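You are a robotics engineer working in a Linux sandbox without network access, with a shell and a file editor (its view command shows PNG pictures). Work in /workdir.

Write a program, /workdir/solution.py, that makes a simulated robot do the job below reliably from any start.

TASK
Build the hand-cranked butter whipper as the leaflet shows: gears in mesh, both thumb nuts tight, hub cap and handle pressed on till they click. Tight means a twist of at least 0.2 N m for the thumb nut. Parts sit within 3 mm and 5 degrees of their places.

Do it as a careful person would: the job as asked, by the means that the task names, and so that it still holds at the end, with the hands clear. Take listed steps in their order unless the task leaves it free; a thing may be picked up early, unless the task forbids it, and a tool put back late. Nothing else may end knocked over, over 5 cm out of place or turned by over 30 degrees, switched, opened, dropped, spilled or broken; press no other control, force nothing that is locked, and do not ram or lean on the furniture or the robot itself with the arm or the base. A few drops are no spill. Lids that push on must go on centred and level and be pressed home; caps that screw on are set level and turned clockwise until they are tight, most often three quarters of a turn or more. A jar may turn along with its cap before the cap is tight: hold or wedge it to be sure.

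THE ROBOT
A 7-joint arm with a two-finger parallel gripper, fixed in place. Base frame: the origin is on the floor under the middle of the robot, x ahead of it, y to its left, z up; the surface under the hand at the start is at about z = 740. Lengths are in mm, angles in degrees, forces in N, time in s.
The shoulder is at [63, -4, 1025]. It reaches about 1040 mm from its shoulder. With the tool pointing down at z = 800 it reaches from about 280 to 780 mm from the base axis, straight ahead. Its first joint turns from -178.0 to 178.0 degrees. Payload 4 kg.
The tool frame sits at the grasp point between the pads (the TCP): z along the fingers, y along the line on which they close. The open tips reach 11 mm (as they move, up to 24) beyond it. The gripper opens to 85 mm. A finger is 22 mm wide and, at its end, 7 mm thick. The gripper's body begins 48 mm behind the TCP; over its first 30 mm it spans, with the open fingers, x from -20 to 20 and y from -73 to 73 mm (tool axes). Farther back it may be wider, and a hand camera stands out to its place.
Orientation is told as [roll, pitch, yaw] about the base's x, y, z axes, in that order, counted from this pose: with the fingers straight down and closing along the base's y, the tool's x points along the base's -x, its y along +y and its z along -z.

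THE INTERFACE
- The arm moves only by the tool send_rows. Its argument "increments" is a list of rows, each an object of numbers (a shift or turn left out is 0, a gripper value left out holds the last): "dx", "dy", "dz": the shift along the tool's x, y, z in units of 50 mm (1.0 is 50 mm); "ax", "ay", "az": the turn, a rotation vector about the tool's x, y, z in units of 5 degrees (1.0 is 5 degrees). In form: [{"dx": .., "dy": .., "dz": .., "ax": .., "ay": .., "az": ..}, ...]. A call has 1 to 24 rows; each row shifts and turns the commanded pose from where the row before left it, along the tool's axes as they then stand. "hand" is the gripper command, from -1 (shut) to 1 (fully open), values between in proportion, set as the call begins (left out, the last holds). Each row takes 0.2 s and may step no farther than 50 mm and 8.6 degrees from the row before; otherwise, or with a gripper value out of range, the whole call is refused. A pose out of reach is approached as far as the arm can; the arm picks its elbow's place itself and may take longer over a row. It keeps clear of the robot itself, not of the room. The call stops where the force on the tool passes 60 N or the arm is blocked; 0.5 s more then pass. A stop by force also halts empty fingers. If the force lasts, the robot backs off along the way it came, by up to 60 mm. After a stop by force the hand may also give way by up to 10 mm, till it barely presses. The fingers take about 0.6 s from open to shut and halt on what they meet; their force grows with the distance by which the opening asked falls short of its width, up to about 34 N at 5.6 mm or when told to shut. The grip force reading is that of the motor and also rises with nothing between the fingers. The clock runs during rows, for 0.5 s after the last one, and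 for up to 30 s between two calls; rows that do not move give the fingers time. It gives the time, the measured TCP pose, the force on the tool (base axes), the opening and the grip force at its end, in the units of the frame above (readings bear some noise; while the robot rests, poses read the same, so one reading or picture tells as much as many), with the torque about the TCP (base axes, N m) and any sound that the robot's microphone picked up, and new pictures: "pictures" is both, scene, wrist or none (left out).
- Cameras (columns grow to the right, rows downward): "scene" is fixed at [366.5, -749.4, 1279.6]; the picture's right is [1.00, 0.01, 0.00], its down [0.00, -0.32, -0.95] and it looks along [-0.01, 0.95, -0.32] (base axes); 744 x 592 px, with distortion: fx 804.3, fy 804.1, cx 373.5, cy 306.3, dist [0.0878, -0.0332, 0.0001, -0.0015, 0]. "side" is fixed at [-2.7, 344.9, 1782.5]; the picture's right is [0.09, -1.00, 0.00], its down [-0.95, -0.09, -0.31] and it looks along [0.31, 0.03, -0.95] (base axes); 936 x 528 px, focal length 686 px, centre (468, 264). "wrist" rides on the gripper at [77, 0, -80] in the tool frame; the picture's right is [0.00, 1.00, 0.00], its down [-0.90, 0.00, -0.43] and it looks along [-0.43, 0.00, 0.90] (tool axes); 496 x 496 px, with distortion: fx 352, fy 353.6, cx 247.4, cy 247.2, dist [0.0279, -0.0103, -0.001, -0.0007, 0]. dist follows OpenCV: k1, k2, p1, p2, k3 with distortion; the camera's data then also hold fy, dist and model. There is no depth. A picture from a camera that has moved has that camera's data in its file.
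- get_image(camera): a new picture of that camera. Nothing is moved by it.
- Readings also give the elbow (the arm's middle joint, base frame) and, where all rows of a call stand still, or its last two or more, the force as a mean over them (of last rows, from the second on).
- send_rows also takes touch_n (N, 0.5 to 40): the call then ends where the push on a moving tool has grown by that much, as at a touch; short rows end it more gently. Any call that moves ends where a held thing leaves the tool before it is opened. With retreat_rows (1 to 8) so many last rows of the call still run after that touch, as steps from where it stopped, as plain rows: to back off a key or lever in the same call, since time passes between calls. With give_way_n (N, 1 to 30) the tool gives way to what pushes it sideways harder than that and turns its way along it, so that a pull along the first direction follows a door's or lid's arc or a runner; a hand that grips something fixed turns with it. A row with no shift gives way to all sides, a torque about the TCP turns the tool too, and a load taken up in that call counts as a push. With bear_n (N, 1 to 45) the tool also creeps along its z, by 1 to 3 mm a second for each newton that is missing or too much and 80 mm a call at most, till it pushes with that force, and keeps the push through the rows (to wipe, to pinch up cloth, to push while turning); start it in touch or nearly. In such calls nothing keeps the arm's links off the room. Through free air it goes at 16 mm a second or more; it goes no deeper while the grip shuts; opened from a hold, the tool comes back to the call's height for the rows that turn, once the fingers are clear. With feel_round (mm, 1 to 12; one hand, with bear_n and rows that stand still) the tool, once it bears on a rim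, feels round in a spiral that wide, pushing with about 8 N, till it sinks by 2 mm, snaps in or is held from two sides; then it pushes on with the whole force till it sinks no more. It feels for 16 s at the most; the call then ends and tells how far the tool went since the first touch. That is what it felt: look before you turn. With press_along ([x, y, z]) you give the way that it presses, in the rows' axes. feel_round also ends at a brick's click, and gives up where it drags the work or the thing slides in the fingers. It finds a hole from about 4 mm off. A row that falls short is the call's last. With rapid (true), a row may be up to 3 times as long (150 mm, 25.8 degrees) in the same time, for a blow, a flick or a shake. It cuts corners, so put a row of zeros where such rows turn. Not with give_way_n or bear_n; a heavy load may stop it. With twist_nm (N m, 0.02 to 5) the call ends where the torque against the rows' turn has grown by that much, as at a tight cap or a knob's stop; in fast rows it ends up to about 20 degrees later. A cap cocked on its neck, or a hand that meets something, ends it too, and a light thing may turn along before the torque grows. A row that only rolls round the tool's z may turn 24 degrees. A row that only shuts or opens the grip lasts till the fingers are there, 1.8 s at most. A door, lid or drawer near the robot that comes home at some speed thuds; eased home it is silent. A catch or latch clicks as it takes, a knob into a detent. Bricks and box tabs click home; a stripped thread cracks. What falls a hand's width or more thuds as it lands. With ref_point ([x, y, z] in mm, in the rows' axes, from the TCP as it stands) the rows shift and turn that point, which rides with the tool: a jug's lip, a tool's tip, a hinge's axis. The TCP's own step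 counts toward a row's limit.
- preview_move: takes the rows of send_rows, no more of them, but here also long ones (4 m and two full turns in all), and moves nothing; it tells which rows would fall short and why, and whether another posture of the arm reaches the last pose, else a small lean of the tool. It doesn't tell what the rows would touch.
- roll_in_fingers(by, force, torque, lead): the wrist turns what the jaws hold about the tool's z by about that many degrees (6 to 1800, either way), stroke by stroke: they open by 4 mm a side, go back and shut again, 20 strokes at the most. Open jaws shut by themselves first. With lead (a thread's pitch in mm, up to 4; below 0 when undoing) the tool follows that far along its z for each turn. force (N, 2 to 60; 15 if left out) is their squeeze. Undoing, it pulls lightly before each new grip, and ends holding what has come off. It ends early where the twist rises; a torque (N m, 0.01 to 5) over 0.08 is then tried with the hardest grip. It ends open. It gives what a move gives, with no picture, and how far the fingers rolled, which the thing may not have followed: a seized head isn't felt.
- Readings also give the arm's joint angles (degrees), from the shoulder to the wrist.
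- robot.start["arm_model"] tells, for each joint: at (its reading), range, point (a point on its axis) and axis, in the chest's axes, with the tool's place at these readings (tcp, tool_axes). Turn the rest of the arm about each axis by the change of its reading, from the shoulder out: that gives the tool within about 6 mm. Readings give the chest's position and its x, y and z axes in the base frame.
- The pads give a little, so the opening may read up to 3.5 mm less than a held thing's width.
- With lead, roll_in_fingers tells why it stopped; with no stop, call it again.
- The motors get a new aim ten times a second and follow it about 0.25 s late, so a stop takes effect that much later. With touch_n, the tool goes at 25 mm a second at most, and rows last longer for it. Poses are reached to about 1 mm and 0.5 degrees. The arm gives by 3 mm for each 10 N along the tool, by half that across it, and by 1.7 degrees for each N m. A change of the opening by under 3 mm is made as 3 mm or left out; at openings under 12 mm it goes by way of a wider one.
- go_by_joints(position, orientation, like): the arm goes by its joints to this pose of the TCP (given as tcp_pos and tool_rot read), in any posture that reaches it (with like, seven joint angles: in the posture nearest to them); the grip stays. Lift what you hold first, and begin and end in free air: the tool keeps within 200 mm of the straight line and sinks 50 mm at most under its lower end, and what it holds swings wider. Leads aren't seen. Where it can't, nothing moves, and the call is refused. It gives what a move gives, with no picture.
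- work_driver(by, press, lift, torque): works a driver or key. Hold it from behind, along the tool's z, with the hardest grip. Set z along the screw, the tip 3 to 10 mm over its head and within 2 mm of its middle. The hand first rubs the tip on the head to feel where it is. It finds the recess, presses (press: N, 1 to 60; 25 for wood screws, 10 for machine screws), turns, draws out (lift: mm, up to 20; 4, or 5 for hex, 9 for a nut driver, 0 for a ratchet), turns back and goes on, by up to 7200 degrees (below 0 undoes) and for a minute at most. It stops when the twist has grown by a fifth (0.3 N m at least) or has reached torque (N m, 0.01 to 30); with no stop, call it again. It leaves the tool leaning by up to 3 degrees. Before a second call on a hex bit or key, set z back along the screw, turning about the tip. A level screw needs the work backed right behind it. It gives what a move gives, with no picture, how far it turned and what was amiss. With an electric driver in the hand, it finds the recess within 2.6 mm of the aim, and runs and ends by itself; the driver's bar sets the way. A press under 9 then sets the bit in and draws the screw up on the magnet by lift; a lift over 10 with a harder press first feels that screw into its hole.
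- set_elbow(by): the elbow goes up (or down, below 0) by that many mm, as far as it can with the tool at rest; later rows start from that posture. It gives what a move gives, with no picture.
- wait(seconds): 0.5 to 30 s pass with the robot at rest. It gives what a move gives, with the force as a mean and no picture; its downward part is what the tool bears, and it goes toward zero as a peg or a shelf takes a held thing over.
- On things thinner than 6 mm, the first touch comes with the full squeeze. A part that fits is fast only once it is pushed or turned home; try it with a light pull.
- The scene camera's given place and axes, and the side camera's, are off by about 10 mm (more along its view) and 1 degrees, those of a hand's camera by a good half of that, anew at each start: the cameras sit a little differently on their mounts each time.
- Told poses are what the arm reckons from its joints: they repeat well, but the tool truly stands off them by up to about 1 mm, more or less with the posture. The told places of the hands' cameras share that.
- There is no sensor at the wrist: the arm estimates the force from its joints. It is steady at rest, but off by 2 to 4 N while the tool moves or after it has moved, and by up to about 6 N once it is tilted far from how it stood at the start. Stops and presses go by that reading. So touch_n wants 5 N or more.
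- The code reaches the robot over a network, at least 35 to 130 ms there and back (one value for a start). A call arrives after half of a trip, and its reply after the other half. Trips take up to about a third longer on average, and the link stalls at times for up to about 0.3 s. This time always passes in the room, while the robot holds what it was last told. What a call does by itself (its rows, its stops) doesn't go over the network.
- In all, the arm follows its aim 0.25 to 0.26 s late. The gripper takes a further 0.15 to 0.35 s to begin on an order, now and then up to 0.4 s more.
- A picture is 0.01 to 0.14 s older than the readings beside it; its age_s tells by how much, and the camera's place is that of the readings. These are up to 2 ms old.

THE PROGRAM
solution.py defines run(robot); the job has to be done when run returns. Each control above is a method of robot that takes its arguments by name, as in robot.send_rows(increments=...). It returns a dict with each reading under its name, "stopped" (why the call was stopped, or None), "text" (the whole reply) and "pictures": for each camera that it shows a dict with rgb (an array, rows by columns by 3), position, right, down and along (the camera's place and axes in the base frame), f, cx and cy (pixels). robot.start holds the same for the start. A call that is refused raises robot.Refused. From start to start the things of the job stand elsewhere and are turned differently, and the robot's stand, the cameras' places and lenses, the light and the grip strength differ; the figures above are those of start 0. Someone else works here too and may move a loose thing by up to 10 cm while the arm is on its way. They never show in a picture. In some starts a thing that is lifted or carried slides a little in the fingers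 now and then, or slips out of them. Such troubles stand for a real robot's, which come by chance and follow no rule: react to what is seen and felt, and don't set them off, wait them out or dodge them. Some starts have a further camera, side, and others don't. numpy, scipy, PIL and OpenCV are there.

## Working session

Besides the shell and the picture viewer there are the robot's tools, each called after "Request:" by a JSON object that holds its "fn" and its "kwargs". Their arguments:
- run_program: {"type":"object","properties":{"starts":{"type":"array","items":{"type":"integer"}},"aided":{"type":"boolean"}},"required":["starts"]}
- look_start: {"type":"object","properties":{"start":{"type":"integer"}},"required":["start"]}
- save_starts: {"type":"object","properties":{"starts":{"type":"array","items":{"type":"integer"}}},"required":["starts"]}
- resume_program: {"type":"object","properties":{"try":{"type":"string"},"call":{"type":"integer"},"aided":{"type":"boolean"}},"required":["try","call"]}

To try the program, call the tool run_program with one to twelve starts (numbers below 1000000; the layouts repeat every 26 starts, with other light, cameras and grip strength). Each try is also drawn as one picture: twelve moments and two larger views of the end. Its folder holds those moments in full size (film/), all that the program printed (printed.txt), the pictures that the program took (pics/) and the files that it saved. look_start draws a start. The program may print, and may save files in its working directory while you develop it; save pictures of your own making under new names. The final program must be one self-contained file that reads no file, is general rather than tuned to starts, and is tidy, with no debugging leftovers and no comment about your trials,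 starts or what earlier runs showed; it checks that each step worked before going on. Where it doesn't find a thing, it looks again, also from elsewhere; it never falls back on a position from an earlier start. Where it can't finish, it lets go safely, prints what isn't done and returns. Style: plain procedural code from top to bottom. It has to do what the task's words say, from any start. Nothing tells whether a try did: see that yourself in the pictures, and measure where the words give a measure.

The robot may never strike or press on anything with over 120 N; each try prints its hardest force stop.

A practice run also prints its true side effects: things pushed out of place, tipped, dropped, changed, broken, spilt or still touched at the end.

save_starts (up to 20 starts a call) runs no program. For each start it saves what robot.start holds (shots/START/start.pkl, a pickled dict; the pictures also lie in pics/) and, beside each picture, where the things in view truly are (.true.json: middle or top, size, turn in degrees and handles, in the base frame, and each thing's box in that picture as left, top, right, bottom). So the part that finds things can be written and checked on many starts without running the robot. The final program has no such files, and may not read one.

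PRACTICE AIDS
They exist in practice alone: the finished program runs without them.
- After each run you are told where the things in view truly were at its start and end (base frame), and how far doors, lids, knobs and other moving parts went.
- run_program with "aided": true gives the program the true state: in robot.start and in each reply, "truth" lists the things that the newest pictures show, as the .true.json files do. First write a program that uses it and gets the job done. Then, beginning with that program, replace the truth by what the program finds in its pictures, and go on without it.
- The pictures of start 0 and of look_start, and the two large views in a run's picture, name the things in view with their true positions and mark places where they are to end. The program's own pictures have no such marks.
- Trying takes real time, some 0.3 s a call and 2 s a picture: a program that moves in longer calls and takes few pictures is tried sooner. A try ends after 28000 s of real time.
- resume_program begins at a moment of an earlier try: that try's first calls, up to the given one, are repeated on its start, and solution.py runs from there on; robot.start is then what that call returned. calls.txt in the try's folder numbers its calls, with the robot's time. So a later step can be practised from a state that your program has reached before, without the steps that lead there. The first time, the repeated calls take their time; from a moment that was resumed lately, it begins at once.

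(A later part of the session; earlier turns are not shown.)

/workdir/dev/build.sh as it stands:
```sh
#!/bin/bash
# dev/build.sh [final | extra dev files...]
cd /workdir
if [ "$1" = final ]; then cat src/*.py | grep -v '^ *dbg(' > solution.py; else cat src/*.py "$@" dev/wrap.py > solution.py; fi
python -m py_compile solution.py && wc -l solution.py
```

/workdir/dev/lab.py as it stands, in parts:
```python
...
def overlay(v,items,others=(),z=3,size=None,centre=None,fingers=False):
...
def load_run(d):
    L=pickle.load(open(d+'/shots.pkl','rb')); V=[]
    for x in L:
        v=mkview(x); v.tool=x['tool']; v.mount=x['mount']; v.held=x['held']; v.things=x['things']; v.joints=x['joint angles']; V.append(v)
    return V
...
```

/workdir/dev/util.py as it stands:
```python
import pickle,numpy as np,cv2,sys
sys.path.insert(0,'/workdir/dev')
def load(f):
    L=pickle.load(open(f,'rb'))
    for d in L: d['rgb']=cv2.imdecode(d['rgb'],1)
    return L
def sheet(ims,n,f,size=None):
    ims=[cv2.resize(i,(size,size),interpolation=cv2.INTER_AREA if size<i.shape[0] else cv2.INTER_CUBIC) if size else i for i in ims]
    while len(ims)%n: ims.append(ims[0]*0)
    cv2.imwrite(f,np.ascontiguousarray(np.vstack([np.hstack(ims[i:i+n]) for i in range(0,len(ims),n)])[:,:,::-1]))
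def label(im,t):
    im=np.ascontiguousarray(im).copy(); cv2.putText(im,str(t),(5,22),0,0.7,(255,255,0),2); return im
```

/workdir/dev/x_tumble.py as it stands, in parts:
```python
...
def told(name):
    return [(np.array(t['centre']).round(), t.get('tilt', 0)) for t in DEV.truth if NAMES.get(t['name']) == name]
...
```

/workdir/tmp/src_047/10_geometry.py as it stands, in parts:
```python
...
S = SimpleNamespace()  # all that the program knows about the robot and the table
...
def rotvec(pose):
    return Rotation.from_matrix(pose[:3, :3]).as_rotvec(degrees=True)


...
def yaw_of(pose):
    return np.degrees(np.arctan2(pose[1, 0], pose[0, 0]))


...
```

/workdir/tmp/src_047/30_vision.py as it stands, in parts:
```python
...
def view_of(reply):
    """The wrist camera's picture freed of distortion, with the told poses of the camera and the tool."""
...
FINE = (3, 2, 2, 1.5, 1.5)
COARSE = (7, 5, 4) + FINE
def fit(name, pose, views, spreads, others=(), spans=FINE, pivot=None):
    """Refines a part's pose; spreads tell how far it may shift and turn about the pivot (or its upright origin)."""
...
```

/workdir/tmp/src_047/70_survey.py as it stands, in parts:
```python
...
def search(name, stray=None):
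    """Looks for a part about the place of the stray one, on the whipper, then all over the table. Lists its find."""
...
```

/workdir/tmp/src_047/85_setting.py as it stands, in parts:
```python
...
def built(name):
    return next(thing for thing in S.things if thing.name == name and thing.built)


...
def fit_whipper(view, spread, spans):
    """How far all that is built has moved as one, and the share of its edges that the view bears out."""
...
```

Request:
{"fn": "run_program", "kwargs": {"starts": [242,243,244,245,246,247,248,249]}}

```text
start 242: the program ran to its end; ended at 843 s after 331 calls; force stops 0; side effects: none; picture: runs/047_start242/film.png
truly, at the start (base frame, mm): whipper base middle [316.0, 561.0, 807.0], turned -52.0 degrees; whipper bowl middle [104.0, 550.0, 775.0], turned 101.0 degrees; geared lid middle [-2.0, 702.0, 760.0], turned 44.0 degrees; bridge bar middle [559.0, 361.0, 755.0], turned 45.0 degrees; wire beater middle [215.0, 717.0, 780.0], turned 173.0 degrees; brass pinion middle [557.0, 243.0, 745.0], turned 37.0 degrees; blue double gear middle [463.0, 578.0, 751.0], turned -32.0 degrees; red crank gear middle [518.0, 480.0, 767.0], turned 70.0 degrees; crank arm middle [177.0, 454.0, 753.0], turned -50.0 degrees; black spacer sleeve middle [444.0, 451.0, 753.0], turned -163.0 degrees; black spacer sleeve middle [249.0, 468.0, 753.0], turned 91.0 degrees; thumb nut middle [410.0, 417.0, 746.0], turned 168.0 degrees; thumb nut middle [253.0, 402.0, 746.0], turned -56.0 degrees; black hub cap middle [470.0, 190.0, 746.0], turned -26.0 degrees; wooden crank handle middle [373.0, 303.0, 753.0], turned 87.0 degrees; bar rest middle [559.0, 361.0, 746.0], turned -45.0 degrees
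truly, at the end (base frame, mm): whipper base middle [315.0, 561.0, 807.0], turned -52.0 degrees; whipper bowl middle [315.0, 561.0, 789.0], turned 116.0 degrees; geared lid middle [315.0, 561.0, 844.0], turned -52.0 degrees; bridge bar middle [315.0, 562.0, 859.0], turned -52.0 degrees; wire beater middle [320.0, 561.0, 800.0], turned 180.0 degrees; brass pinion middle [315.0, 562.0, 835.0], turned -179.0 degrees; blue double gear middle [346.0, 579.0, 842.0], turned -25.0 degrees; red crank gear middle [330.0, 542.0, 870.0], turned 124.0 degrees; crank arm middle [344.0, 522.0, 891.0], turned -55.0 degrees; black spacer sleeve middle [274.0, 615.0, 843.0], turned -146.0 degrees; black spacer sleeve middle [357.0, 508.0, 843.0], turned 106.0 degrees; thumb nut middle [357.0, 507.0, 868.0], turned 174.0 degrees; thumb nut middle [273.0, 615.0, 868.0], turned -63.0 degrees; black hub cap middle [330.0, 541.0, 896.0], turned 4.0 degrees; wooden crank handle middle [359.0, 500.0, 904.0], turned -45.0 degrees; whipper leaflet middle [496.0, 744.0, 873.0], turned -45.0 degrees
pinion: it has moved from between the fingers

start 243: the program ran to its end; ended at 1011 s after 417 calls; force stops 0; side effects: none; picture: runs/047_start243/film.png
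truly, at the start (base frame, mm): whipper base middle [438.0, 523.0, 807.0], turned -128.0 degrees; whipper bowl middle [174.0, 531.0, 775.0], turned 78.0 degrees; geared lid middle [242.0, 730.0, 772.0], turned 51.0 degrees; bridge bar middle [699.0, 293.0, 755.0], turned 44.0 degrees; wire beater middle [354.0, 636.0, 780.0], turned 31.0 degrees; brass pinion middle [631.0, 132.0, 745.0], turned -78.0 degrees; blue double gear middle [571.0, 456.0, 751.0], turned 81.0 degrees; red crank gear middle [658.0, 412.0, 767.0], turned -118.0 degrees; crank arm middle [287.0, 431.0, 753.0], turned -6.0 degrees; black spacer sleeve middle [550.0, 182.0, 753.0], turned 75.0 degrees; black spacer sleeve middle [370.0, 420.0, 753.0], turned -123.0 degrees; thumb nut middle [802.0, 290.0, 746.0], turned -56.0 degrees; thumb nut middle [483.0, 340.0, 746.0], turned 19.0 degrees; black hub cap middle [381.0, 282.0, 746.0], turned 166.0 degrees; wooden crank handle middle [574.0, 287.0, 753.0], turned -135.0 degrees; copper onion dome middle [682.0, 81.0, 780.0], turned -45.0 degrees
truly, at the end (base frame, mm): whipper base middle [438.0, 523.0, 807.0], turned -128.0 degrees; whipper bowl middle [438.0, 523.0, 789.0], turned 47.0 degrees; geared lid middle [438.0, 524.0, 844.0], turned -128.0 degrees; bridge bar middle [438.0, 524.0, 859.0], turned -128.0 degrees; wire beater middle [436.0, 520.0, 800.0], turned 60.0 degrees; brass pinion middle [438.0, 524.0, 835.0], turned 0.0 degrees; blue double gear middle [463.0, 498.0, 842.0], turned 161.0 degrees; red crank gear middle [423.0, 506.0, 870.0], turned -129.0 degrees; crank arm middle [408.0, 487.0, 891.0], turned -130.0 degrees; black spacer sleeve middle [480.0, 577.0, 843.0], turned 119.0 degrees; black spacer sleeve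 middle [396.0, 470.0, 843.0], turned 12.0 degrees; thumb nut middle [396.0, 470.0, 868.0], turned -39.0 degrees; thumb nut middle [480.0, 576.0, 868.0], turned 8.0 degrees; black hub cap middle [423.0, 506.0, 897.0], turned -180.0 degrees; wooden crank handle middle [391.0, 466.0, 903.0], turned 151.0 degrees; whipper leaflet middle [666.0, 637.0, 873.0], turned -40.0 degrees
lid: it does not go on

start 244: the program ran to its end; ended at 1050 s after 421 calls; force stops 0; side effects: none; picture: runs/047_start244/film.png
truly, at the start (base frame, mm): whipper base middle [276.0, 556.0, 807.0], turned 129.0 degrees; whipper bowl middle [76.0, 611.0, 775.0], turned 41.0 degrees; geared lid middle [-35.0, 770.0, 770.0], turned -170.0 degrees; bridge bar middle [354.0, 407.0, 755.0], turned 33.0 degrees; wire beater middle [392.0, 623.0, 780.0], turned 150.0 degrees; brass pinion middle [447.0, 312.0, 745.0], turned 45.0 degrees; blue double gear middle [195.0, 690.0, 751.0], turned -47.0 degrees; red crank gear middle [518.0, 455.0, 767.0], turned -87.0 degrees; crank arm middle [162.0, 480.0, 753.0], turned -80.0 degrees; black spacer sleeve middle [225.0, 416.0, 753.0], turned -52.0 degrees; black spacer sleeve middle [294.0, 680.0, 753.0], turned 134.0 degrees; thumb nut middle [476.0, 377.0, 746.0], turned 31.0 degrees; thumb nut middle [439.0, 232.0, 746.0], turned 126.0 degrees; black hub cap middle [384.0, 281.0, 746.0], turned -17.0 degrees; wooden crank handle middle [538.0, 336.0, 753.0], turned 10.0 degrees
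truly, at the end (base frame, mm): whipper base middle [276.0, 556.0, 807.0], turned 130.0 degrees; whipper bowl middle [276.0, 556.0, 789.0], turned 27.0 degrees; geared lid middle [276.0, 556.0, 844.0], turned 130.0 degrees; bridge bar middle [276.0, 556.0, 859.0], turned 130.0 degrees; wire beater middle [280.0, 557.0, 800.0], turned -164.0 degrees; brass pinion middle [276.0, 556.0, 835.0], turned 136.0 degrees; blue double gear middle [246.0, 537.0, 842.0], turned -88.0 degrees; red crank gear middle [261.0, 574.0, 870.0], turned -53.0 degrees; crank arm middle [245.0, 593.0, 890.0], turned 128.0 degrees; black spacer sleeve middle [320.0, 504.0, 843.0], turned -67.0 degrees; black spacer sleeve middle [233.0, 608.0, 843.0], turned 180.0 degrees; thumb nut middle [319.0, 504.0, 868.0], turned 40.0 degrees; thumb nut middle [232.0, 608.0, 868.0], turned 175.0 degrees; black hub cap middle [260.0, 575.0, 896.0], turned 13.0 degrees; wooden crank handle middle [228.0, 615.0, 903.0], turned -165.0 degrees; bar rest middle [354.0, 407.0, 746.0], turned -57.0 degrees
nut: it is no longer where it was
crank: it slipped out of the fingers

start 245: the program ran to its end; ended at 870 s after 345 calls; force stops 0; side effects: none; picture: runs/047_start245/film.png
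truly, at the start (base frame, mm): whipper base middle [334.0, 494.0, 807.0], turned -44.0 degrees; whipper bowl middle [54.0, 541.0, 775.0], turned -94.0 degrees; geared lid middle [153.0, 776.0, 772.0], turned 60.0 degrees; bridge bar middle [630.0, 446.0, 755.0], turned 36.0 degrees; wire beater middle [268.0, 646.0, 780.0], turned -68.0 degrees; brass pinion middle [439.0, 248.0, 745.0], turned 75.0 degrees; blue double gear middle [464.0, 537.0, 751.0], turned -59.0 degrees; red crank gear middle [482.0, 373.0, 767.0], turned 99.0 degrees; crank arm middle [179.0, 606.0, 753.0], turned -23.0 degrees; black spacer sleeve middle [258.0, 391.0, 753.0], turned -47.0 degrees; black spacer sleeve middle [270.0, 321.0, 753.0], turned 21.0 degrees; thumb nut middle [307.0, 385.0, 746.0], turned 47.0 degrees; thumb nut middle [574.0, 304.0, 746.0], turned 112.0 degrees; black hub cap middle [399.0, 296.0, 746.0], turned 122.0 degrees; wooden crank handle middle [703.0, 342.0, 753.0], turned 9.0 degrees; copper onion dome middle [576.0, 117.0, 780.0], turned -45.0 degrees
truly, at the end (base frame, mm): whipper base middle [333.0, 494.0, 807.0], turned -44.0 degrees; whipper bowl middle [333.0, 495.0, 789.0], turned -109.0 degrees; geared lid middle [333.0, 494.0, 844.0], turned -44.0 degrees; bridge bar middle [333.0, 493.0, 859.0], turned -44.0 degrees; wire beater middle [330.0, 498.0, 800.0], turned -60.0 degrees; brass pinion middle [333.0, 495.0, 835.0], turned 0.0 degrees; blue double gear middle [361.0, 516.0, 842.0], turned -58.0 degrees; red crank gear middle [350.0, 477.0, 870.0], turned 136.0 degrees; crank arm middle [368.0, 461.0, 890.0], turned -43.0 degrees; black spacer sleeve middle [382.0, 446.0, 843.0], turned 13.0 degrees; black spacer sleeve middle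 [285.0, 541.0, 843.0], turned 8.0 degrees; thumb nut middle [382.0, 446.0, 868.0], turned -11.0 degrees; thumb nut middle [284.0, 541.0, 868.0], turned 114.0 degrees; black hub cap middle [351.0, 477.0, 896.0], turned 137.0 degrees; wooden crank handle middle [389.0, 442.0, 903.0], turned -26.0 degrees; whipper leaflet middle [508.0, 711.0, 873.0], turned -45.0 degrees
handle: it is no longer where it was

start 246: the program ran to its end; ended at 976 s after 394 calls; force stops 0; side effects: none; picture: runs/047_start246/film.png
truly, at the start (base frame, mm): whipper base middle [500.0, 375.0, 807.0], turned -90.0 degrees; whipper bowl middle [358.0, 608.0, 775.0], turned -101.0 degrees; geared lid middle [541.0, 701.0, 772.0], turned 135.0 degrees; bridge bar middle [532.0, 143.0, 755.0], turned -5.0 degrees; wire beater middle [541.0, 534.0, 780.0], turned 105.0 degrees; brass pinion middle [583.0, 43.0, 745.0], turned 156.0 degrees; blue double gear middle [405.0, 511.0, 751.0], turned -180.0 degrees; red crank gear middle [612.0, 216.0, 767.0], turned 179.0 degrees; crank arm middle [369.0, 242.0, 753.0], turned -78.0 degrees; black spacer sleeve middle [370.0, 387.0, 753.0], turned 36.0 degrees; black spacer sleeve middle [622.0, 308.0, 753.0], turned -50.0 degrees; thumb nut middle [370.0, 152.0, 746.0], turned -17.0 degrees; thumb nut middle [732.0, 111.0, 746.0], turned -157.0 degrees; black hub cap middle [401.0, 102.0, 746.0], turned 68.0 degrees; wooden crank handle middle [370.0, 16.0, 753.0], turned 178.0 degrees; bar rest middle [532.0, 143.0, 746.0], turned -95.0 degrees
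truly, at the end (base frame, mm): whipper base middle [499.0, 375.0, 807.0], turned -90.0 degrees; whipper bowl middle [499.0, 376.0, 789.0], turned -102.0 degrees; geared lid middle [499.0, 375.0, 844.0], turned 90.0 degrees; bridge bar middle [499.0, 376.0, 859.0], turned 90.0 degrees; wire beater middle [499.0, 371.0, 800.0], turned 90.0 degrees; brass pinion middle [500.0, 375.0, 835.0], turned -88.0 degrees; blue double gear middle [464.0, 380.0, 842.0], turned 144.0 degrees; red crank gear middle [499.0, 399.0, 870.0], turned -92.0 degrees; crank arm middle [501.0, 424.0, 891.0], turned 87.0 degrees; black spacer sleeve middle [499.0, 444.0, 843.0], turned 66.0 degrees; black spacer sleeve middle [498.0, 307.0, 843.0], turned -34.0 degrees; thumb nut middle [499.0, 307.0, 868.0], turned -41.0 degrees; thumb nut middle [499.0, 443.0, 868.0], turned -76.0 degrees; black hub cap middle [499.0, 400.0, 896.0], turned 96.0 degrees; wooden crank handle middle [502.0, 451.0, 904.0], turned 170.0 degrees; bar rest middle [532.0, 143.0, 746.0], turned -95.0 degrees
handle: it is no longer where it was

start 247: the program ran to its end; ended at 859 s after 349 calls; force stops 0; side effects: none; picture: runs/047_start247/film.png
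truly, at the start (base frame, mm): whipper base middle [336.0, 442.0, 807.0], turned -45.0 degrees; whipper bowl middle [150.0, 454.0, 775.0], turned 143.0 degrees; geared lid middle [181.0, 721.0, 772.0], turned -30.0 degrees; bridge bar middle [560.0, 250.0, 755.0], turned 54.0 degrees; wire beater middle [291.0, 606.0, 780.0], turned -56.0 degrees; brass pinion middle [361.0, 285.0, 745.0], turned -73.0 degrees; blue double gear middle [495.0, 459.0, 751.0], turned -88.0 degrees; red crank gear middle [635.0, 183.0, 767.0], turned -39.0 degrees; crank arm middle [101.0, 604.0, 753.0], turned 158.0 degrees; black spacer sleeve middle [265.0, 382.0, 753.0], turned -166.0 degrees; black spacer sleeve middle [315.0, 224.0, 753.0], turned -85.0 degrees; thumb nut middle [383.0, 533.0, 746.0], turned 91.0 degrees; thumb nut middle [564.0, 368.0, 746.0], turned -150.0 degrees; black hub cap middle [738.0, 336.0, 746.0], turned -113.0 degrees; wooden crank handle middle [452.0, 345.0, 753.0], turned -151.0 degrees
truly, at the end (base frame, mm): whipper base middle [336.0, 442.0, 807.0], turned -45.0 degrees; whipper bowl middle [336.0, 443.0, 789.0], turned 159.0 degrees; geared lid middle [336.0, 442.0, 844.0], turned -45.0 degrees; bridge bar middle [336.0, 442.0, 859.0], turned -45.0 degrees; wire beater middle [334.0, 447.0, 800.0], turned -60.0 degrees; brass pinion middle [336.0, 443.0, 835.0], turned -120.0 degrees; blue double gear middle [365.0, 464.0, 842.0], turned -87.0 degrees; red crank gear middle [353.0, 425.0, 870.0], turned 16.0 degrees; crank arm middle [371.0, 408.0, 890.0], turned -44.0 degrees; black spacer sleeve middle [384.0, 393.0, 843.0], turned 90.0 degrees; black spacer sleeve middle [288.0, 490.0, 843.0], turned -70.0 degrees; thumb nut middle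 [384.0, 394.0, 868.0], turned 83.0 degrees; thumb nut middle [287.0, 490.0, 868.0], turned -138.0 degrees; black hub cap middle [354.0, 425.0, 896.0], turned -82.0 degrees; wooden crank handle middle [391.0, 389.0, 903.0], turned -41.0 degrees; whipper leaflet middle [503.0, 665.0, 873.0], turned -44.0 degrees
nut: it is no longer where it was

start 248: the program ran to its end; ended at 1081 s after 431 calls; force stops 0; side effects: none; picture: runs/047_start248/film.png
truly, at the start (base frame, mm): whipper base middle [443.0, 553.0, 807.0], turned 74.0 degrees; whipper bowl middle [269.0, 644.0, 775.0], turned 44.0 degrees; geared lid middle [127.0, 704.0, 772.0], turned 52.0 degrees; bridge bar middle [639.0, 366.0, 755.0], turned 49.0 degrees; wire beater middle [323.0, 749.0, 780.0], turned -49.0 degrees; brass pinion middle [489.0, 185.0, 745.0], turned 101.0 degrees; blue double gear middle [480.0, 310.0, 751.0], turned -13.0 degrees; red crank gear middle [396.0, 277.0, 767.0], turned -132.0 degrees; crank arm middle [258.0, 455.0, 753.0], turned -6.0 degrees; black spacer sleeve middle [378.0, 429.0, 753.0], turned 174.0 degrees; black spacer sleeve middle [482.0, 403.0, 753.0], turned -59.0 degrees; thumb nut middle [616.0, 265.0, 746.0], turned -47.0 degrees; thumb nut middle [545.0, 269.0, 746.0], turned 8.0 degrees; black hub cap middle [620.0, 476.0, 746.0], turned -134.0 degrees; wooden crank handle middle [567.0, 209.0, 753.0], turned 42.0 degrees; copper onion dome middle [612.0, 152.0, 780.0], turned -45.0 degrees
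truly, at the end (base frame, mm): whipper base middle [443.0, 554.0, 807.0], turned 75.0 degrees; whipper bowl middle [443.0, 554.0, 789.0], turned 29.0 degrees; geared lid middle [443.0, 553.0, 844.0], turned -105.0 degrees; bridge bar middle [442.0, 554.0, 859.0], turned -105.0 degrees; wire beater middle [441.0, 558.0, 800.0], turned -60.0 degrees; brass pinion middle [443.0, 554.0, 835.0], turned -180.0 degrees; blue double gear middle [476.0, 539.0, 842.0], turned -29.0 degrees; red crank gear middle [436.0, 531.0, 870.0], turned -105.0 degrees; crank arm middle [430.0, 507.0, 891.0], turned -105.0 degrees; black spacer sleeve middle [424.0, 489.0, 843.0], turned -125.0 degrees; black spacer sleeve middle [461.0, 620.0, 843.0], turned -43.0 degrees; thumb nut middle [425.0, 488.0, 868.0], turned -42.0 degrees; thumb nut middle [461.0, 619.0, 868.0], turned 12.0 degrees; black hub cap middle [436.0, 530.0, 896.0], turned -119.0 degrees; wooden crank handle middle [423.0, 481.0, 904.0], turned -59.0 degrees; whipper leaflet middle [574.0, 738.0, 873.0], turned -43.0 degrees
bowl: it is no longer where it was

start 249: the program ran to its end; ended at 894 s after 368 calls; force stops 0; side effects: none; picture: runs/047_start249/film.png
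truly, at the start (base frame, mm): whipper base middle [352.0, 485.0, 807.0], turned 49.0 degrees; whipper bowl middle [127.0, 528.0, 775.0], turned -52.0 degrees; geared lid middle [-18.0, 605.0, 767.0], turned -114.0 degrees; bridge bar middle [515.0, 315.0, 755.0], turned 22.0 degrees; wire beater middle [224.0, 672.0, 780.0], turned -20.0 degrees; brass pinion middle [284.0, 606.0, 745.0], turned 36.0 degrees; blue double gear middle [358.0, 277.0, 751.0], turned 48.0 degrees; red crank gear middle [428.0, 383.0, 767.0], turned -125.0 degrees; crank arm middle [167.0, 401.0, 753.0], turned 144.0 degrees; black spacer sleeve middle [604.0, 449.0, 753.0], turned 68.0 degrees; black spacer sleeve middle [330.0, 227.0, 753.0], turned 35.0 degrees; thumb nut middle [541.0, 461.0, 746.0], turned -92.0 degrees; thumb nut middle [459.0, 196.0, 746.0], turned 7.0 degrees; black hub cap middle [464.0, 107.0, 746.0], turned -36.0 degrees; wooden crank handle middle [652.0, 255.0, 753.0], turned 98.0 degrees; copper onion dome middle [541.0, 81.0, 780.0], turned -45.0 degrees
truly, at the end (base frame, mm): whipper base middle [351.0, 485.0, 807.0], turned 49.0 degrees; whipper bowl middle [351.0, 485.0, 789.0], turned -69.0 degrees; geared lid middle [352.0, 485.0, 844.0], turned -131.0 degrees; bridge bar middle [351.0, 485.0, 859.0], turned -131.0 degrees; wire beater middle [349.0, 489.0, 800.0], turned -60.0 degrees; brass pinion middle [352.0, 485.0, 835.0], turned 61.0 degrees; blue double gear middle [375.0, 458.0, 842.0], turned 128.0 degrees; red crank gear middle [336.0, 467.0, 870.0], turned -132.0 degrees; crank arm middle [319.0, 449.0, 890.0], turned -133.0 degrees; black spacer sleeve middle [306.0, 434.0, 843.0], turned 83.0 degrees; black spacer sleeve middle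 [397.0, 536.0, 843.0], turned 50.0 degrees; thumb nut middle [306.0, 434.0, 868.0], turned -104.0 degrees; thumb nut middle [396.0, 536.0, 868.0], turned 9.0 degrees; black hub cap middle [335.0, 466.0, 896.0], turned -22.0 degrees; wooden crank handle middle [300.0, 429.0, 903.0], turned -62.0 degrees; whipper leaflet middle [450.0, 716.0, 873.0], turned -44.0 degrees
```

```bash
cd /workdir && ls runs/047_start243 runs/047_start243/pics | head -30; ls runs/047_start243/pics | wc -l; sed -n 40,100p runs/047_start243/calls.txt | tr '\n' ';' | sed 's/ s send_rows//g'
```

```text
runs/047_start243:
calls.txt
film
film.png
pics
printed.txt
solution.py

runs/047_start243/pics:
000_scene.json
000_scene.png
000_side.json
000_side.png
000_wrist.json
000_wrist.png
003_wrist.json
003_wrist.png
004_wrist.json
004_wrist.png
006_wrist.json
006_wrist.png
007_wrist.json
007_wrist.png
008_wrist.json
008_wrist.png
009_wrist.json
009_wrist.png
011_wrist.json
011_wrist.png
012_wrist.json
210
40 128.2;41 129.4;42 131.8;43 133.4;44 140.4;45 142.0;46 144.8;47 145.8;48 147.0;49 148.4;50 154.2;51 158.2;52 160.4;53 161.4;54 163.2;55 163.9;56 165.4;57 166.2;58 167.7;59 168.5;60 170.0;61 171.0;62 172.8;63 173.6;64 175.2;65 175.9;66 177.6;67 178.3;68 179.9;69 180.9;70 182.7;71 183.5;72 185.1;73 185.8;74 187.4;75 188.1;76 189.8;77 195.5;78 199.3;79 202.1;80 203.2;81 206.0;82 210.5;83 217.3;84 219.3;85 221.3;86 224.8;87 225.8;88 227.1;89 228.4;90 234.5;91 238.9;92 243.3;93 244.6;94 246.6;95 250.5;96 258.8;97 261.3;98 264.0;99 265.0;100 266.4;
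```

```bash
cd /workdir && ls runs/047_start243/pics | grep png | tr '\n' ' ' | cut -c1-900; cat > tmp/m1.py <<'E'
import cv2,sys,numpy as np
r=sys.argv[1]; ims=[]
for k in sys.argv[2:]:
    im=cv2.imread(f'runs/{r}/pics/{int(k):03d}_wrist.png'); cv2.putText(im,k,(5,20),0,0.7,(0,255,255),2); ims.append(im)
while len(ims)%4: ims.append(ims[0]*0)
cv2.imwrite('tmp/a.jpg',np.vstack([np.hstack(ims[i:i+4]) for i in range(0,len(ims),4)]))
E
```

```text
000_scene.png 000_side.png 000_wrist.png 003_wrist.png 004_wrist.png 006_wrist.png 007_wrist.png 008_wrist.png 009_wrist.png 011_wrist.png 012_wrist.png 013_wrist.png 015_wrist.png 016_wrist.png 017_wrist.png 018_wrist.png 020_wrist.png 023_wrist.png 024_wrist.png 025_wrist.png 027_wrist.png 028_wrist.png 030_wrist.png 034_wrist.png 037_wrist.png 038_wrist.png 044_wrist.png 045_wrist.png 049_wrist.png 052_wrist.png 053_wrist.png 058_wrist.png 059_wrist.png 063_wrist.png 065_wrist.png 068_wrist.png 071_wrist.png 080_wrist.png 089_wrist.png 099_wrist.png 104_wrist.png 107_wrist.png 111_wrist.png 113_wrist.png 115_wrist.png 120_wrist.png 121_wrist.png 125_wrist.png 127_wrist.png 130_wrist.png 134_wrist.png 135_wrist.png 139_wrist.png 141_wrist.png 142_wrist.png 147_wrist.png 148_wrist.png 151_wrist.png 154_wrist.png 155_wrist.png 159_wrist.png 160_wrist.png 164_wrist.png 166_wrist.png 168_w
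```

```bash
cd /workdir && python tmp/m1.py 047_start243 59 63 65 68 71 80 89 99 104 107 111 113 115 120 121 125
```

```text
(no output)
```

View /workdir/tmp/a.jpg

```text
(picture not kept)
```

```bash
cd /workdir && cat > tmp/q4.py <<'E'
import glob,re,collections
st=collections.defaultdict(list); odd=[]
for f in sorted(glob.glob('runs/0[34]*/log.txt')):
    if f<'runs/032': continue
    name=None; plan=None; cur=None
    for l in open(f):
        m=re.search(r'STEP \d+ (.*) clock',l)
        if m: name=m[1]
        if ' plan ' in l and 'stroke' not in l: plan=l.strip()
        m=re.search(r'lowered (\d+) left (\S+)',l)
        if m:
            if m[1]=='0': cur=[f[5:17],plan,[]]; st[name].append(cur)
            cur[2].append(float(m[2]))
for n,L in st.items():
    c=collections.Counter(len(x[2]) for x in L); print(n,len(L),sorted(c.items()))
    for x in L:
        if len(x[2])>4 or n=='lid' and len(x[2])>1: print('    ',x[0],x[1][-45:],[round(v) for v in x[2]])
E
python tmp/q4.py
```

```text
bowl 70 [(1, 69), (2, 1)]
beater 66 [(1, 66)]
lid 60 [(1, 57), (2, 1), (3, 1), (5, 1)]
     038_start156 .7 776.7 843.7] lean 16.36 rolls 16.73 -143.4 [49, 49, 0]
     042_start303 .2 790.6 843.8] lean 16.53 rolls -2.84 -86.51 [48, 50, 49, 35, 0]
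     046_start234 .6 777.1 844. ] lean 16.09 rolls 16.5 -143.41 [48, 0]
pinion 52 [(1, 51), (7, 1)]
     038_start156 9.4 509.5 813.3] lean 32.0 rolls 113.9 -80.73 [7, 7, 7, 7, 7, 8, 1]
blue gear 48 [(1, 47), (2, 1)]
red gear 44 [(1, 43), (6, 1)]
     044_start321 424.4 502.1 936.4] lean 3.6 rolls -1.25 -5.15 [4, 4, 4, 3, 4, 0]
sleeve 81 [(1, 65), (2, 8), (3, 5), (5, 3)]
     038_start152 87.6 427.  821.3] lean 8.0 rolls 10.82 -17.45 [42, 42, 9, 9, -1]
     041_start220 [621.2 307.5 820.1] lean 0.0 rolls 1.28 10.03 [42, 43, 42, 43, 0]
     046_start240 32.2 466.4 819.8] lean 0.0 rolls -14.65 78.05 [42, 42, 43, 42, 0]
bar 38 [(1, 33), (2, 2), (5, 1), (8, 1), (13, 1)]
     038_start150 4.1 316.6 822.6] lean 7.99 rolls 5.42 -107.63 [3, 3, 2, 3, -1]
     043_start314 99.2 440.5 927.3] lean 8.24 rolls 77.56 76.18 [10, 10, 10, 10, 10, 10, 10, 0]
     046_start241 78.5 375.7 822.9] lean 7.81 rolls 11.99 20.12 [16, 4, 4, 3, 3, 3, 3, 3, 3, 3, 3, 3, 0]
nut 64 [(1, 54), (2, 3), (3, 4), (4, 1), (5, 2)]
     032_start106 537.1 122.8 811.3] lean 0.0 rolls 0.57 -29.22 [5, 4, 3, 5, 0]
     046_start240 488.3 276.2 811.6] lean 0.0 rolls -2.81 17.95 [5, 5, 5, 5, 0]
crank 32 [(1, 27), (2, 3), (3, 1), (4, 1)]
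cap 32 [(1, 31), (2, 1)]
handle 34 [(1, 25), (2, 1), (3, 1), (4, 1), (5, 1), (6, 1), (7, 1), (12, 1), (13, 2)]
     032_start123 9 533.9 819.4] lean 20.41 rolls 162.45 104.51 [13, 13, 13, 13, 13, 13, 13, 13, 13, 13, 13, 13, 13]
     032_start123 8 533.9 819.4] lean 20.41 rolls 162.68 104.55 [13, 13, 13, 13, 13, 13, 13, 13, 13, 13, 13, 13, 13]
     032_start123 3 534.1 819.4] lean 20.41 rolls 162.58 104.55 [13, 13, 13, 13, 13, 13, 13, 13, 13, 13, 13, 2]
     035_start136 9.3 364.  819.8] lean 25.89 rolls -5.87 72.17 [16, 16, 16, 16, 16, 16, 8]
     041_start227 4 532.9 820. ] lean 21.09 rolls 163.66 -94.64 [13, 13, 11, 13, 13, 3]
     046_start234 .6 490.3 820.3] lean 26.42 rolls 32.04 -78.96 [9, 10, 10, 10, -1]
```

```bash
cd /workdir && python - <<'E'
import json; json.dump([dict(parts=[],last=2,times=0)]*4,open('tmp/drop_plans.json','w'))
E
rm -rf tmp/drop_lock/* && dev/build.sh dev/x_drop.py
```

```text
1957 solution.py
```

Request:
{"fn": "run_program", "kwargs": {"starts": [243,347], "aided": true}}

```text
start 243: the program ran to its end; ended at 171 s after 55 calls; force stops 0; side effects: none; picture: runs/048_start243/film.png
truly, at the start (base frame, mm): whipper base middle [438.0, 523.0, 807.0], turned -128.0 degrees; whipper bowl middle [174.0, 531.0, 775.0], turned 78.0 degrees; geared lid middle [242.0, 730.0, 772.0], turned 51.0 degrees; bridge bar middle [699.0, 293.0, 755.0], turned 44.0 degrees; wire beater middle [354.0, 636.0, 780.0], turned 31.0 degrees; brass pinion middle [631.0, 132.0, 745.0], turned -78.0 degrees; blue double gear middle [571.0, 456.0, 751.0], turned 81.0 degrees; red crank gear middle [658.0, 412.0, 767.0], turned -118.0 degrees; crank arm middle [287.0, 431.0, 753.0], turned -6.0 degrees; black spacer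 sleeve middle [550.0, 182.0, 753.0], turned 75.0 degrees; black spacer sleeve middle [370.0, 420.0, 753.0], turned -123.0 degrees; thumb nut middle [802.0, 290.0, 746.0], turned -56.0 degrees; thumb nut middle [483.0, 340.0, 746.0], turned 19.0 degrees; black hub cap middle [381.0, 282.0, 746.0], turned 166.0 degrees; wooden crank handle middle [574.0, 287.0, 753.0], turned -135.0 degrees; copper onion dome middle [682.0, 81.0, 780.0], turned -45.0 degrees
truly, at the end (base frame, mm): whipper base middle [438.0, 523.0, 807.0], turned -128.0 degrees; whipper bowl middle [438.0, 522.0, 789.0], turned 47.0 degrees; geared lid middle [438.0, 523.0, 844.0], turned -128.0 degrees; bridge bar middle [699.0, 293.0, 755.0], turned 44.0 degrees; wire beater middle [436.0, 518.0, 800.0], turned 60.0 degrees; brass pinion middle [631.0, 132.0, 745.0], turned -78.0 degrees; blue double gear middle [571.0, 456.0, 751.0], turned 81.0 degrees; red crank gear middle [658.0, 412.0, 767.0], turned -118.0 degrees; crank arm middle [287.0, 431.0, 753.0], turned -6.0 degrees; black spacer sleeve middle [550.0, 182.0, 753.0], turned 75.0 degrees; black spacer sleeve middle [370.0, 420.0, 753.0], turned -123.0 degrees; thumb nut middle [802.0, 290.0, 746.0], turned -56.0 degrees; thumb nut middle [483.0, 340.0, 746.0], turned 19.0 degrees; black hub cap middle [381.0, 282.0, 746.0], turned 166.0 degrees; wooden crank handle middle [574.0, 287.0, 753.0], turned -135.0 degrees; whipper leaflet middle [666.0, 637.0, 873.0], turned -40.0 degrees
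calls 55 pics 34 real 283 clock 171.3

start 347: the program ran to its end; ended at 174 s after 56 calls; force stops 0; side effects: none; picture: runs/048_start347/film.png
truly, at the start (base frame, mm): whipper base middle [438.0, 523.0, 807.0], turned -128.0 degrees; whipper bowl middle [174.0, 531.0, 775.0], turned 78.0 degrees; geared lid middle [242.0, 730.0, 772.0], turned 51.0 degrees; bridge bar middle [699.0, 293.0, 755.0], turned 44.0 degrees; wire beater middle [354.0, 636.0, 780.0], turned 31.0 degrees; brass pinion middle [631.0, 132.0, 745.0], turned -78.0 degrees; blue double gear middle [571.0, 456.0, 751.0], turned 81.0 degrees; red crank gear middle [658.0, 412.0, 767.0], turned -118.0 degrees; crank arm middle [287.0, 431.0, 753.0], turned -6.0 degrees; black spacer sleeve middle [550.0, 182.0, 753.0], turned 75.0 degrees; black spacer sleeve middle [370.0, 420.0, 753.0], turned -123.0 degrees; thumb nut middle [802.0, 290.0, 746.0], turned -56.0 degrees; thumb nut middle [483.0, 340.0, 746.0], turned 19.0 degrees; black hub cap middle [381.0, 282.0, 746.0], turned 166.0 degrees; wooden crank handle middle [574.0, 287.0, 753.0], turned -135.0 degrees; copper onion dome middle [682.0, 81.0, 780.0], turned -45.0 degrees
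truly, at the end (base frame, mm): whipper base middle [438.0, 523.0, 807.0], turned -128.0 degrees; whipper bowl middle [438.0, 523.0, 789.0], turned 47.0 degrees; geared lid middle [439.0, 523.0, 844.0], turned -128.0 degrees; bridge bar middle [699.0, 293.0, 755.0], turned 44.0 degrees; wire beater middle [436.0, 519.0, 800.0], turned 60.0 degrees; brass pinion middle [631.0, 132.0, 745.0], turned -78.0 degrees; blue double gear middle [571.0, 456.0, 751.0], turned 81.0 degrees; red crank gear middle [658.0, 412.0, 767.0], turned -118.0 degrees; crank arm middle [287.0, 431.0, 753.0], turned -6.0 degrees; black spacer sleeve middle [550.0, 182.0, 753.0], turned 75.0 degrees; black spacer sleeve middle [370.0, 420.0, 753.0], turned -123.0 degrees; thumb nut middle [802.0, 290.0, 746.0], turned -56.0 degrees; thumb nut middle [483.0, 340.0, 746.0], turned 19.0 degrees; black hub cap middle [381.0, 282.0, 746.0], turned 166.0 degrees; wooden crank handle middle [574.0, 287.0, 753.0], turned -135.0 degrees; whipper leaflet middle [666.0, 637.0, 873.0], turned -40.0 degrees
calls 56 pics 34 real 286 clock 173.5
```

```bash
cd /workdir && for s in 243 347; do grep -A30 "STEP 2" runs/048_start$s/log.txt | cut -c1-150; head -1 runs/048_start$s/log.txt; done; cat runs/047_start243/pics/071_wrist.json | head -c 900; echo; for k in 68 71 80 89; do python -c "
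import json;d=json.load(open('runs/047_start243/pics/%03d_wrist.json'%$k));print(d['position'],d['along'],d['right'])"; done
```

```text
43 ==== STEP 2 lid clock 134.3
43 lid plan 19.49 [257.8 745.1 844.5] lean 16.56 rolls 43.04 -130.18
44   confirm lid 29 0.87 [-0.   0.3 -0.8] -0.06
47   around 30 left -0.89 0.82 [0.5 0.9 0.8] [ 0.3  0.  -0.6]
49   grip 31 0.78 [-0.1  0.1  0.1] [-0.2  0.1  0.1] gap 7.7
51   grip 32 0.77 [-0.  0.  0.] [ 0.   0.1 -0. ] gap 7.7
51   whipper 0.38 [-0. -0.] 0.0 free 0.42 [-1.3  1.9] 0.51
51   off [-0.7 -1.3 63.7] [-0.2 -0.1  0.1]
52   lowered 0 left 0.52 [ 0.6 -0. ] [-1.0, -2.1, 2.4]
55   whipper 33 0.51 [0.1 0.  0. ] -0.01
55   seated 0.86 [0.3 0.5 1.4] 0.23
55 ==== STEP 3 pinion clock 171.3
55 ==== STEP 4 blue gear clock 171.3
55 ==== STEP 5 red gear clock 171.3
55 ==== STEP 6 sleeve clock 171.3
55 ==== STEP 7 sleeve clock 171.3
55 ==== STEP 8 bar clock 171.3
55 ==== STEP 9 nut clock 171.3
55 ==== STEP 10 nut clock 171.3
55 ==== STEP 11 crank clock 171.3
55 ==== STEP 12 cap clock 171.3
55 ==== STEP 13 handle clock 171.3
21 calibration 0.5 [-0.9  0.3 -4.5] [-0.3 -0.1 -0.4]
43 ==== STEP 2 lid clock 134.9
43 lid plan 20.12 [261.  743.7 844.5] lean 24.19 rolls -114.18 59.03
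45   confirm lid 29 0.88 [-0.  -0.1 -0.3] -0.08
48   around 30 left -1.02 0.85 [-0.   0.1  0.4] [-0.7  1.1  0.1]
50   grip 31 0.82 [ 0.  -0.3  0.1] [0.1 0.1 0. ] gap 7.6
52   grip 32 0.73 [-0.  0.  0.] [-0.1  0.  -0. ] gap 7.6
52   whipper 0.55 [-0.1 -0. ] 0.0 free 0.61 [-0.5 -0.2] 0.4
52   off [ 0.7  0.9 64.1] [-0.3 -0.  -0. ]
53   lowered 0 left 0.15 [0.1 0.2] [2.1, -0.3, 0.4]
56   whipper 33 0.55 [0.5 0.  0. ] -0.15
56   seated 0.87 [1.  0.4 1. ] 0.35
56 ==== STEP 3 pinion clock 173.5
56 ==== STEP 4 blue gear clock 173.5
56 ==== STEP 5 red gear clock 173.5
56 ==== STEP 6 sleeve clock 173.5
56 ==== STEP 7 sleeve clock 173.5
56 ==== STEP 8 bar clock 173.5
56 ==== STEP 9 nut clock 173.5
56 ==== STEP 10 nut clock 173.5
56 ==== STEP 11 crank clock 173.5
56 ==== STEP 12 cap clock 173.5
56 ==== STEP 13 handle clock 173.5
21 calibration 0.55 [ 1.9  0.2 -0.4] [-0.2 -0.3  0.6]
{"position": [442.7, 461.5, 1024.1], "right": [-0.9278, -0.3731, 0.0029], "down": [-0.3671, 0.9144, 0.1707], "along": [-0.0664, 0.1573, -0.9854], "f": 352.0, "cx": 247.4, "cy": 247.2, "fy": 353.6, "dist": [0.0279, -0.0103, -0.001, -0.0007, 0], "model": "radial", "age_s": 0.082}
[443.9, 460.2, 1033.3] [-0.0693, 0.1489, -0.9864] [-0.9278, -0.373, 0.009]
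[442.7, 461.5, 1024.1] [-0.0664, 0.1573, -0.9854] [-0.9278, -0.3731, 0.0029]
[443.0, 461.8, 1023.9] [-0.0666, 0.1567, -0.9854] [-0.9278, -0.373, 0.0033]
[442.2, 463.0, 1024.7] [-0.0588, 0.1484, -0.9872] [-0.9243, -0.3818, -0.0023]
```

```bash
cd /workdir && cat > tmp/q5.py <<'E'
exec(open('/workdir/dev/lab.py').read())
import json
V=load_run('runs/048_start243'); v=V[32]; print('rerun cam',v.told[:3,3],v.told[:3,2],v.told[:3,0]); S.mount=v.mount; S.calibrated=True
T=pickle.load(open('runs/048_start243/trace.pkl','rb')); print(T[51]['tcp_pos'],T[52]['tcp_pos'])
to_tool=inv(v.told)@v.tool
S.things=[SimpleNamespace(name=n,pose=p,built=b,lost=False) for n,p,b in v.things]; S.base=built('base')
lid=[t for t in S.things if t.name=='lid'][0]; S.held=lid; lid.grip=v.held[1]
print('base',S.base.pose[:3,3],yaw_of(S.base.pose))
ims=[]
for k in (68,71,80,89):
    d=json.load(open('runs/047_start243/pics/%03d_wrist.json'%k)); d['rgb']=cv2.imread('runs/047_start243/pics/%03d_wrist.png'%k)[:,:,::-1]
    w=view_of(dict(pictures={'wrist':d},tcp_pos=[0,0,0],tool_rot=[0,0,0],finger_gap=7.7)); w.tool=w.told@to_tool
    pose,share=fit('lid',w.tool@lid.grip,[w],[1,1,1,1,1,3],(),COARSE); lid.pose=pose
    ch,sh=fit_whipper(w,0.05,FINE); mv,be=fit_whipper(w,3,COARSE)
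    print(k,'lid in base',(inv(S.base.pose)@pose)[:3,3],rotvec(inv(S.base.pose)@pose),round(share,2),'| whipper',round(sh,2),'free',round(be,2),(mv@S.base.pose-S.base.pose)[:2,3],round(yaw_of(mv),2))
    ims.append(overlay(w,[('base',S.base.pose),('lid',pose)],z=2))
cv2.imwrite('tmp/a.jpg',np.hstack(ims[1:3])[:,:,::-1])
w=v; pose,share=fit('lid',w.tool@lid.grip,[w],[1,1,1,1,1,3],(),COARSE); print('rerun',(inv(S.base.pose)@pose)[:3,3],rotvec(inv(S.base.pose)@pose))
E
python tmp/q5.py
```

```text
rerun cam [ 441.4  459.1 1032. ] [-0.06  0.15 -0.99] [-0.93 -0.37  0.  ]
[422.5, 507.2, 933.6] [422.9, 507.6, 870.3]
base [437.98 522.72 740.  ] 51.84959726186511
68 lid in base [  0.56  -0.37 147.92] [  -0.51    0.16 -179.86] 0.77 | whipper 0.38 free 0.44 [-0.12  3.18] 0.5
71 lid in base [  2.16   1.78 139.3 ] [   0.47    0.33 -179.87] 0.76 | whipper 0.4 free 0.49 [-0.93  0.75] -0.67
80 lid in base [  2.49   1.78 139.18] [   0.41    0.63 -179.88] 0.77 | whipper 0.4 free 0.47 [-0.88  0.86] -0.57
89 lid in base [  2.5    2.05 139.57] [   0.49    0.08 -179.21] 0.77 | whipper 0.4 free 0.48 [-0.75  0.76] -0.94
rerun [ -1.42  -0.25 147.71] [  -0.18   -0.34 -179.87]
```

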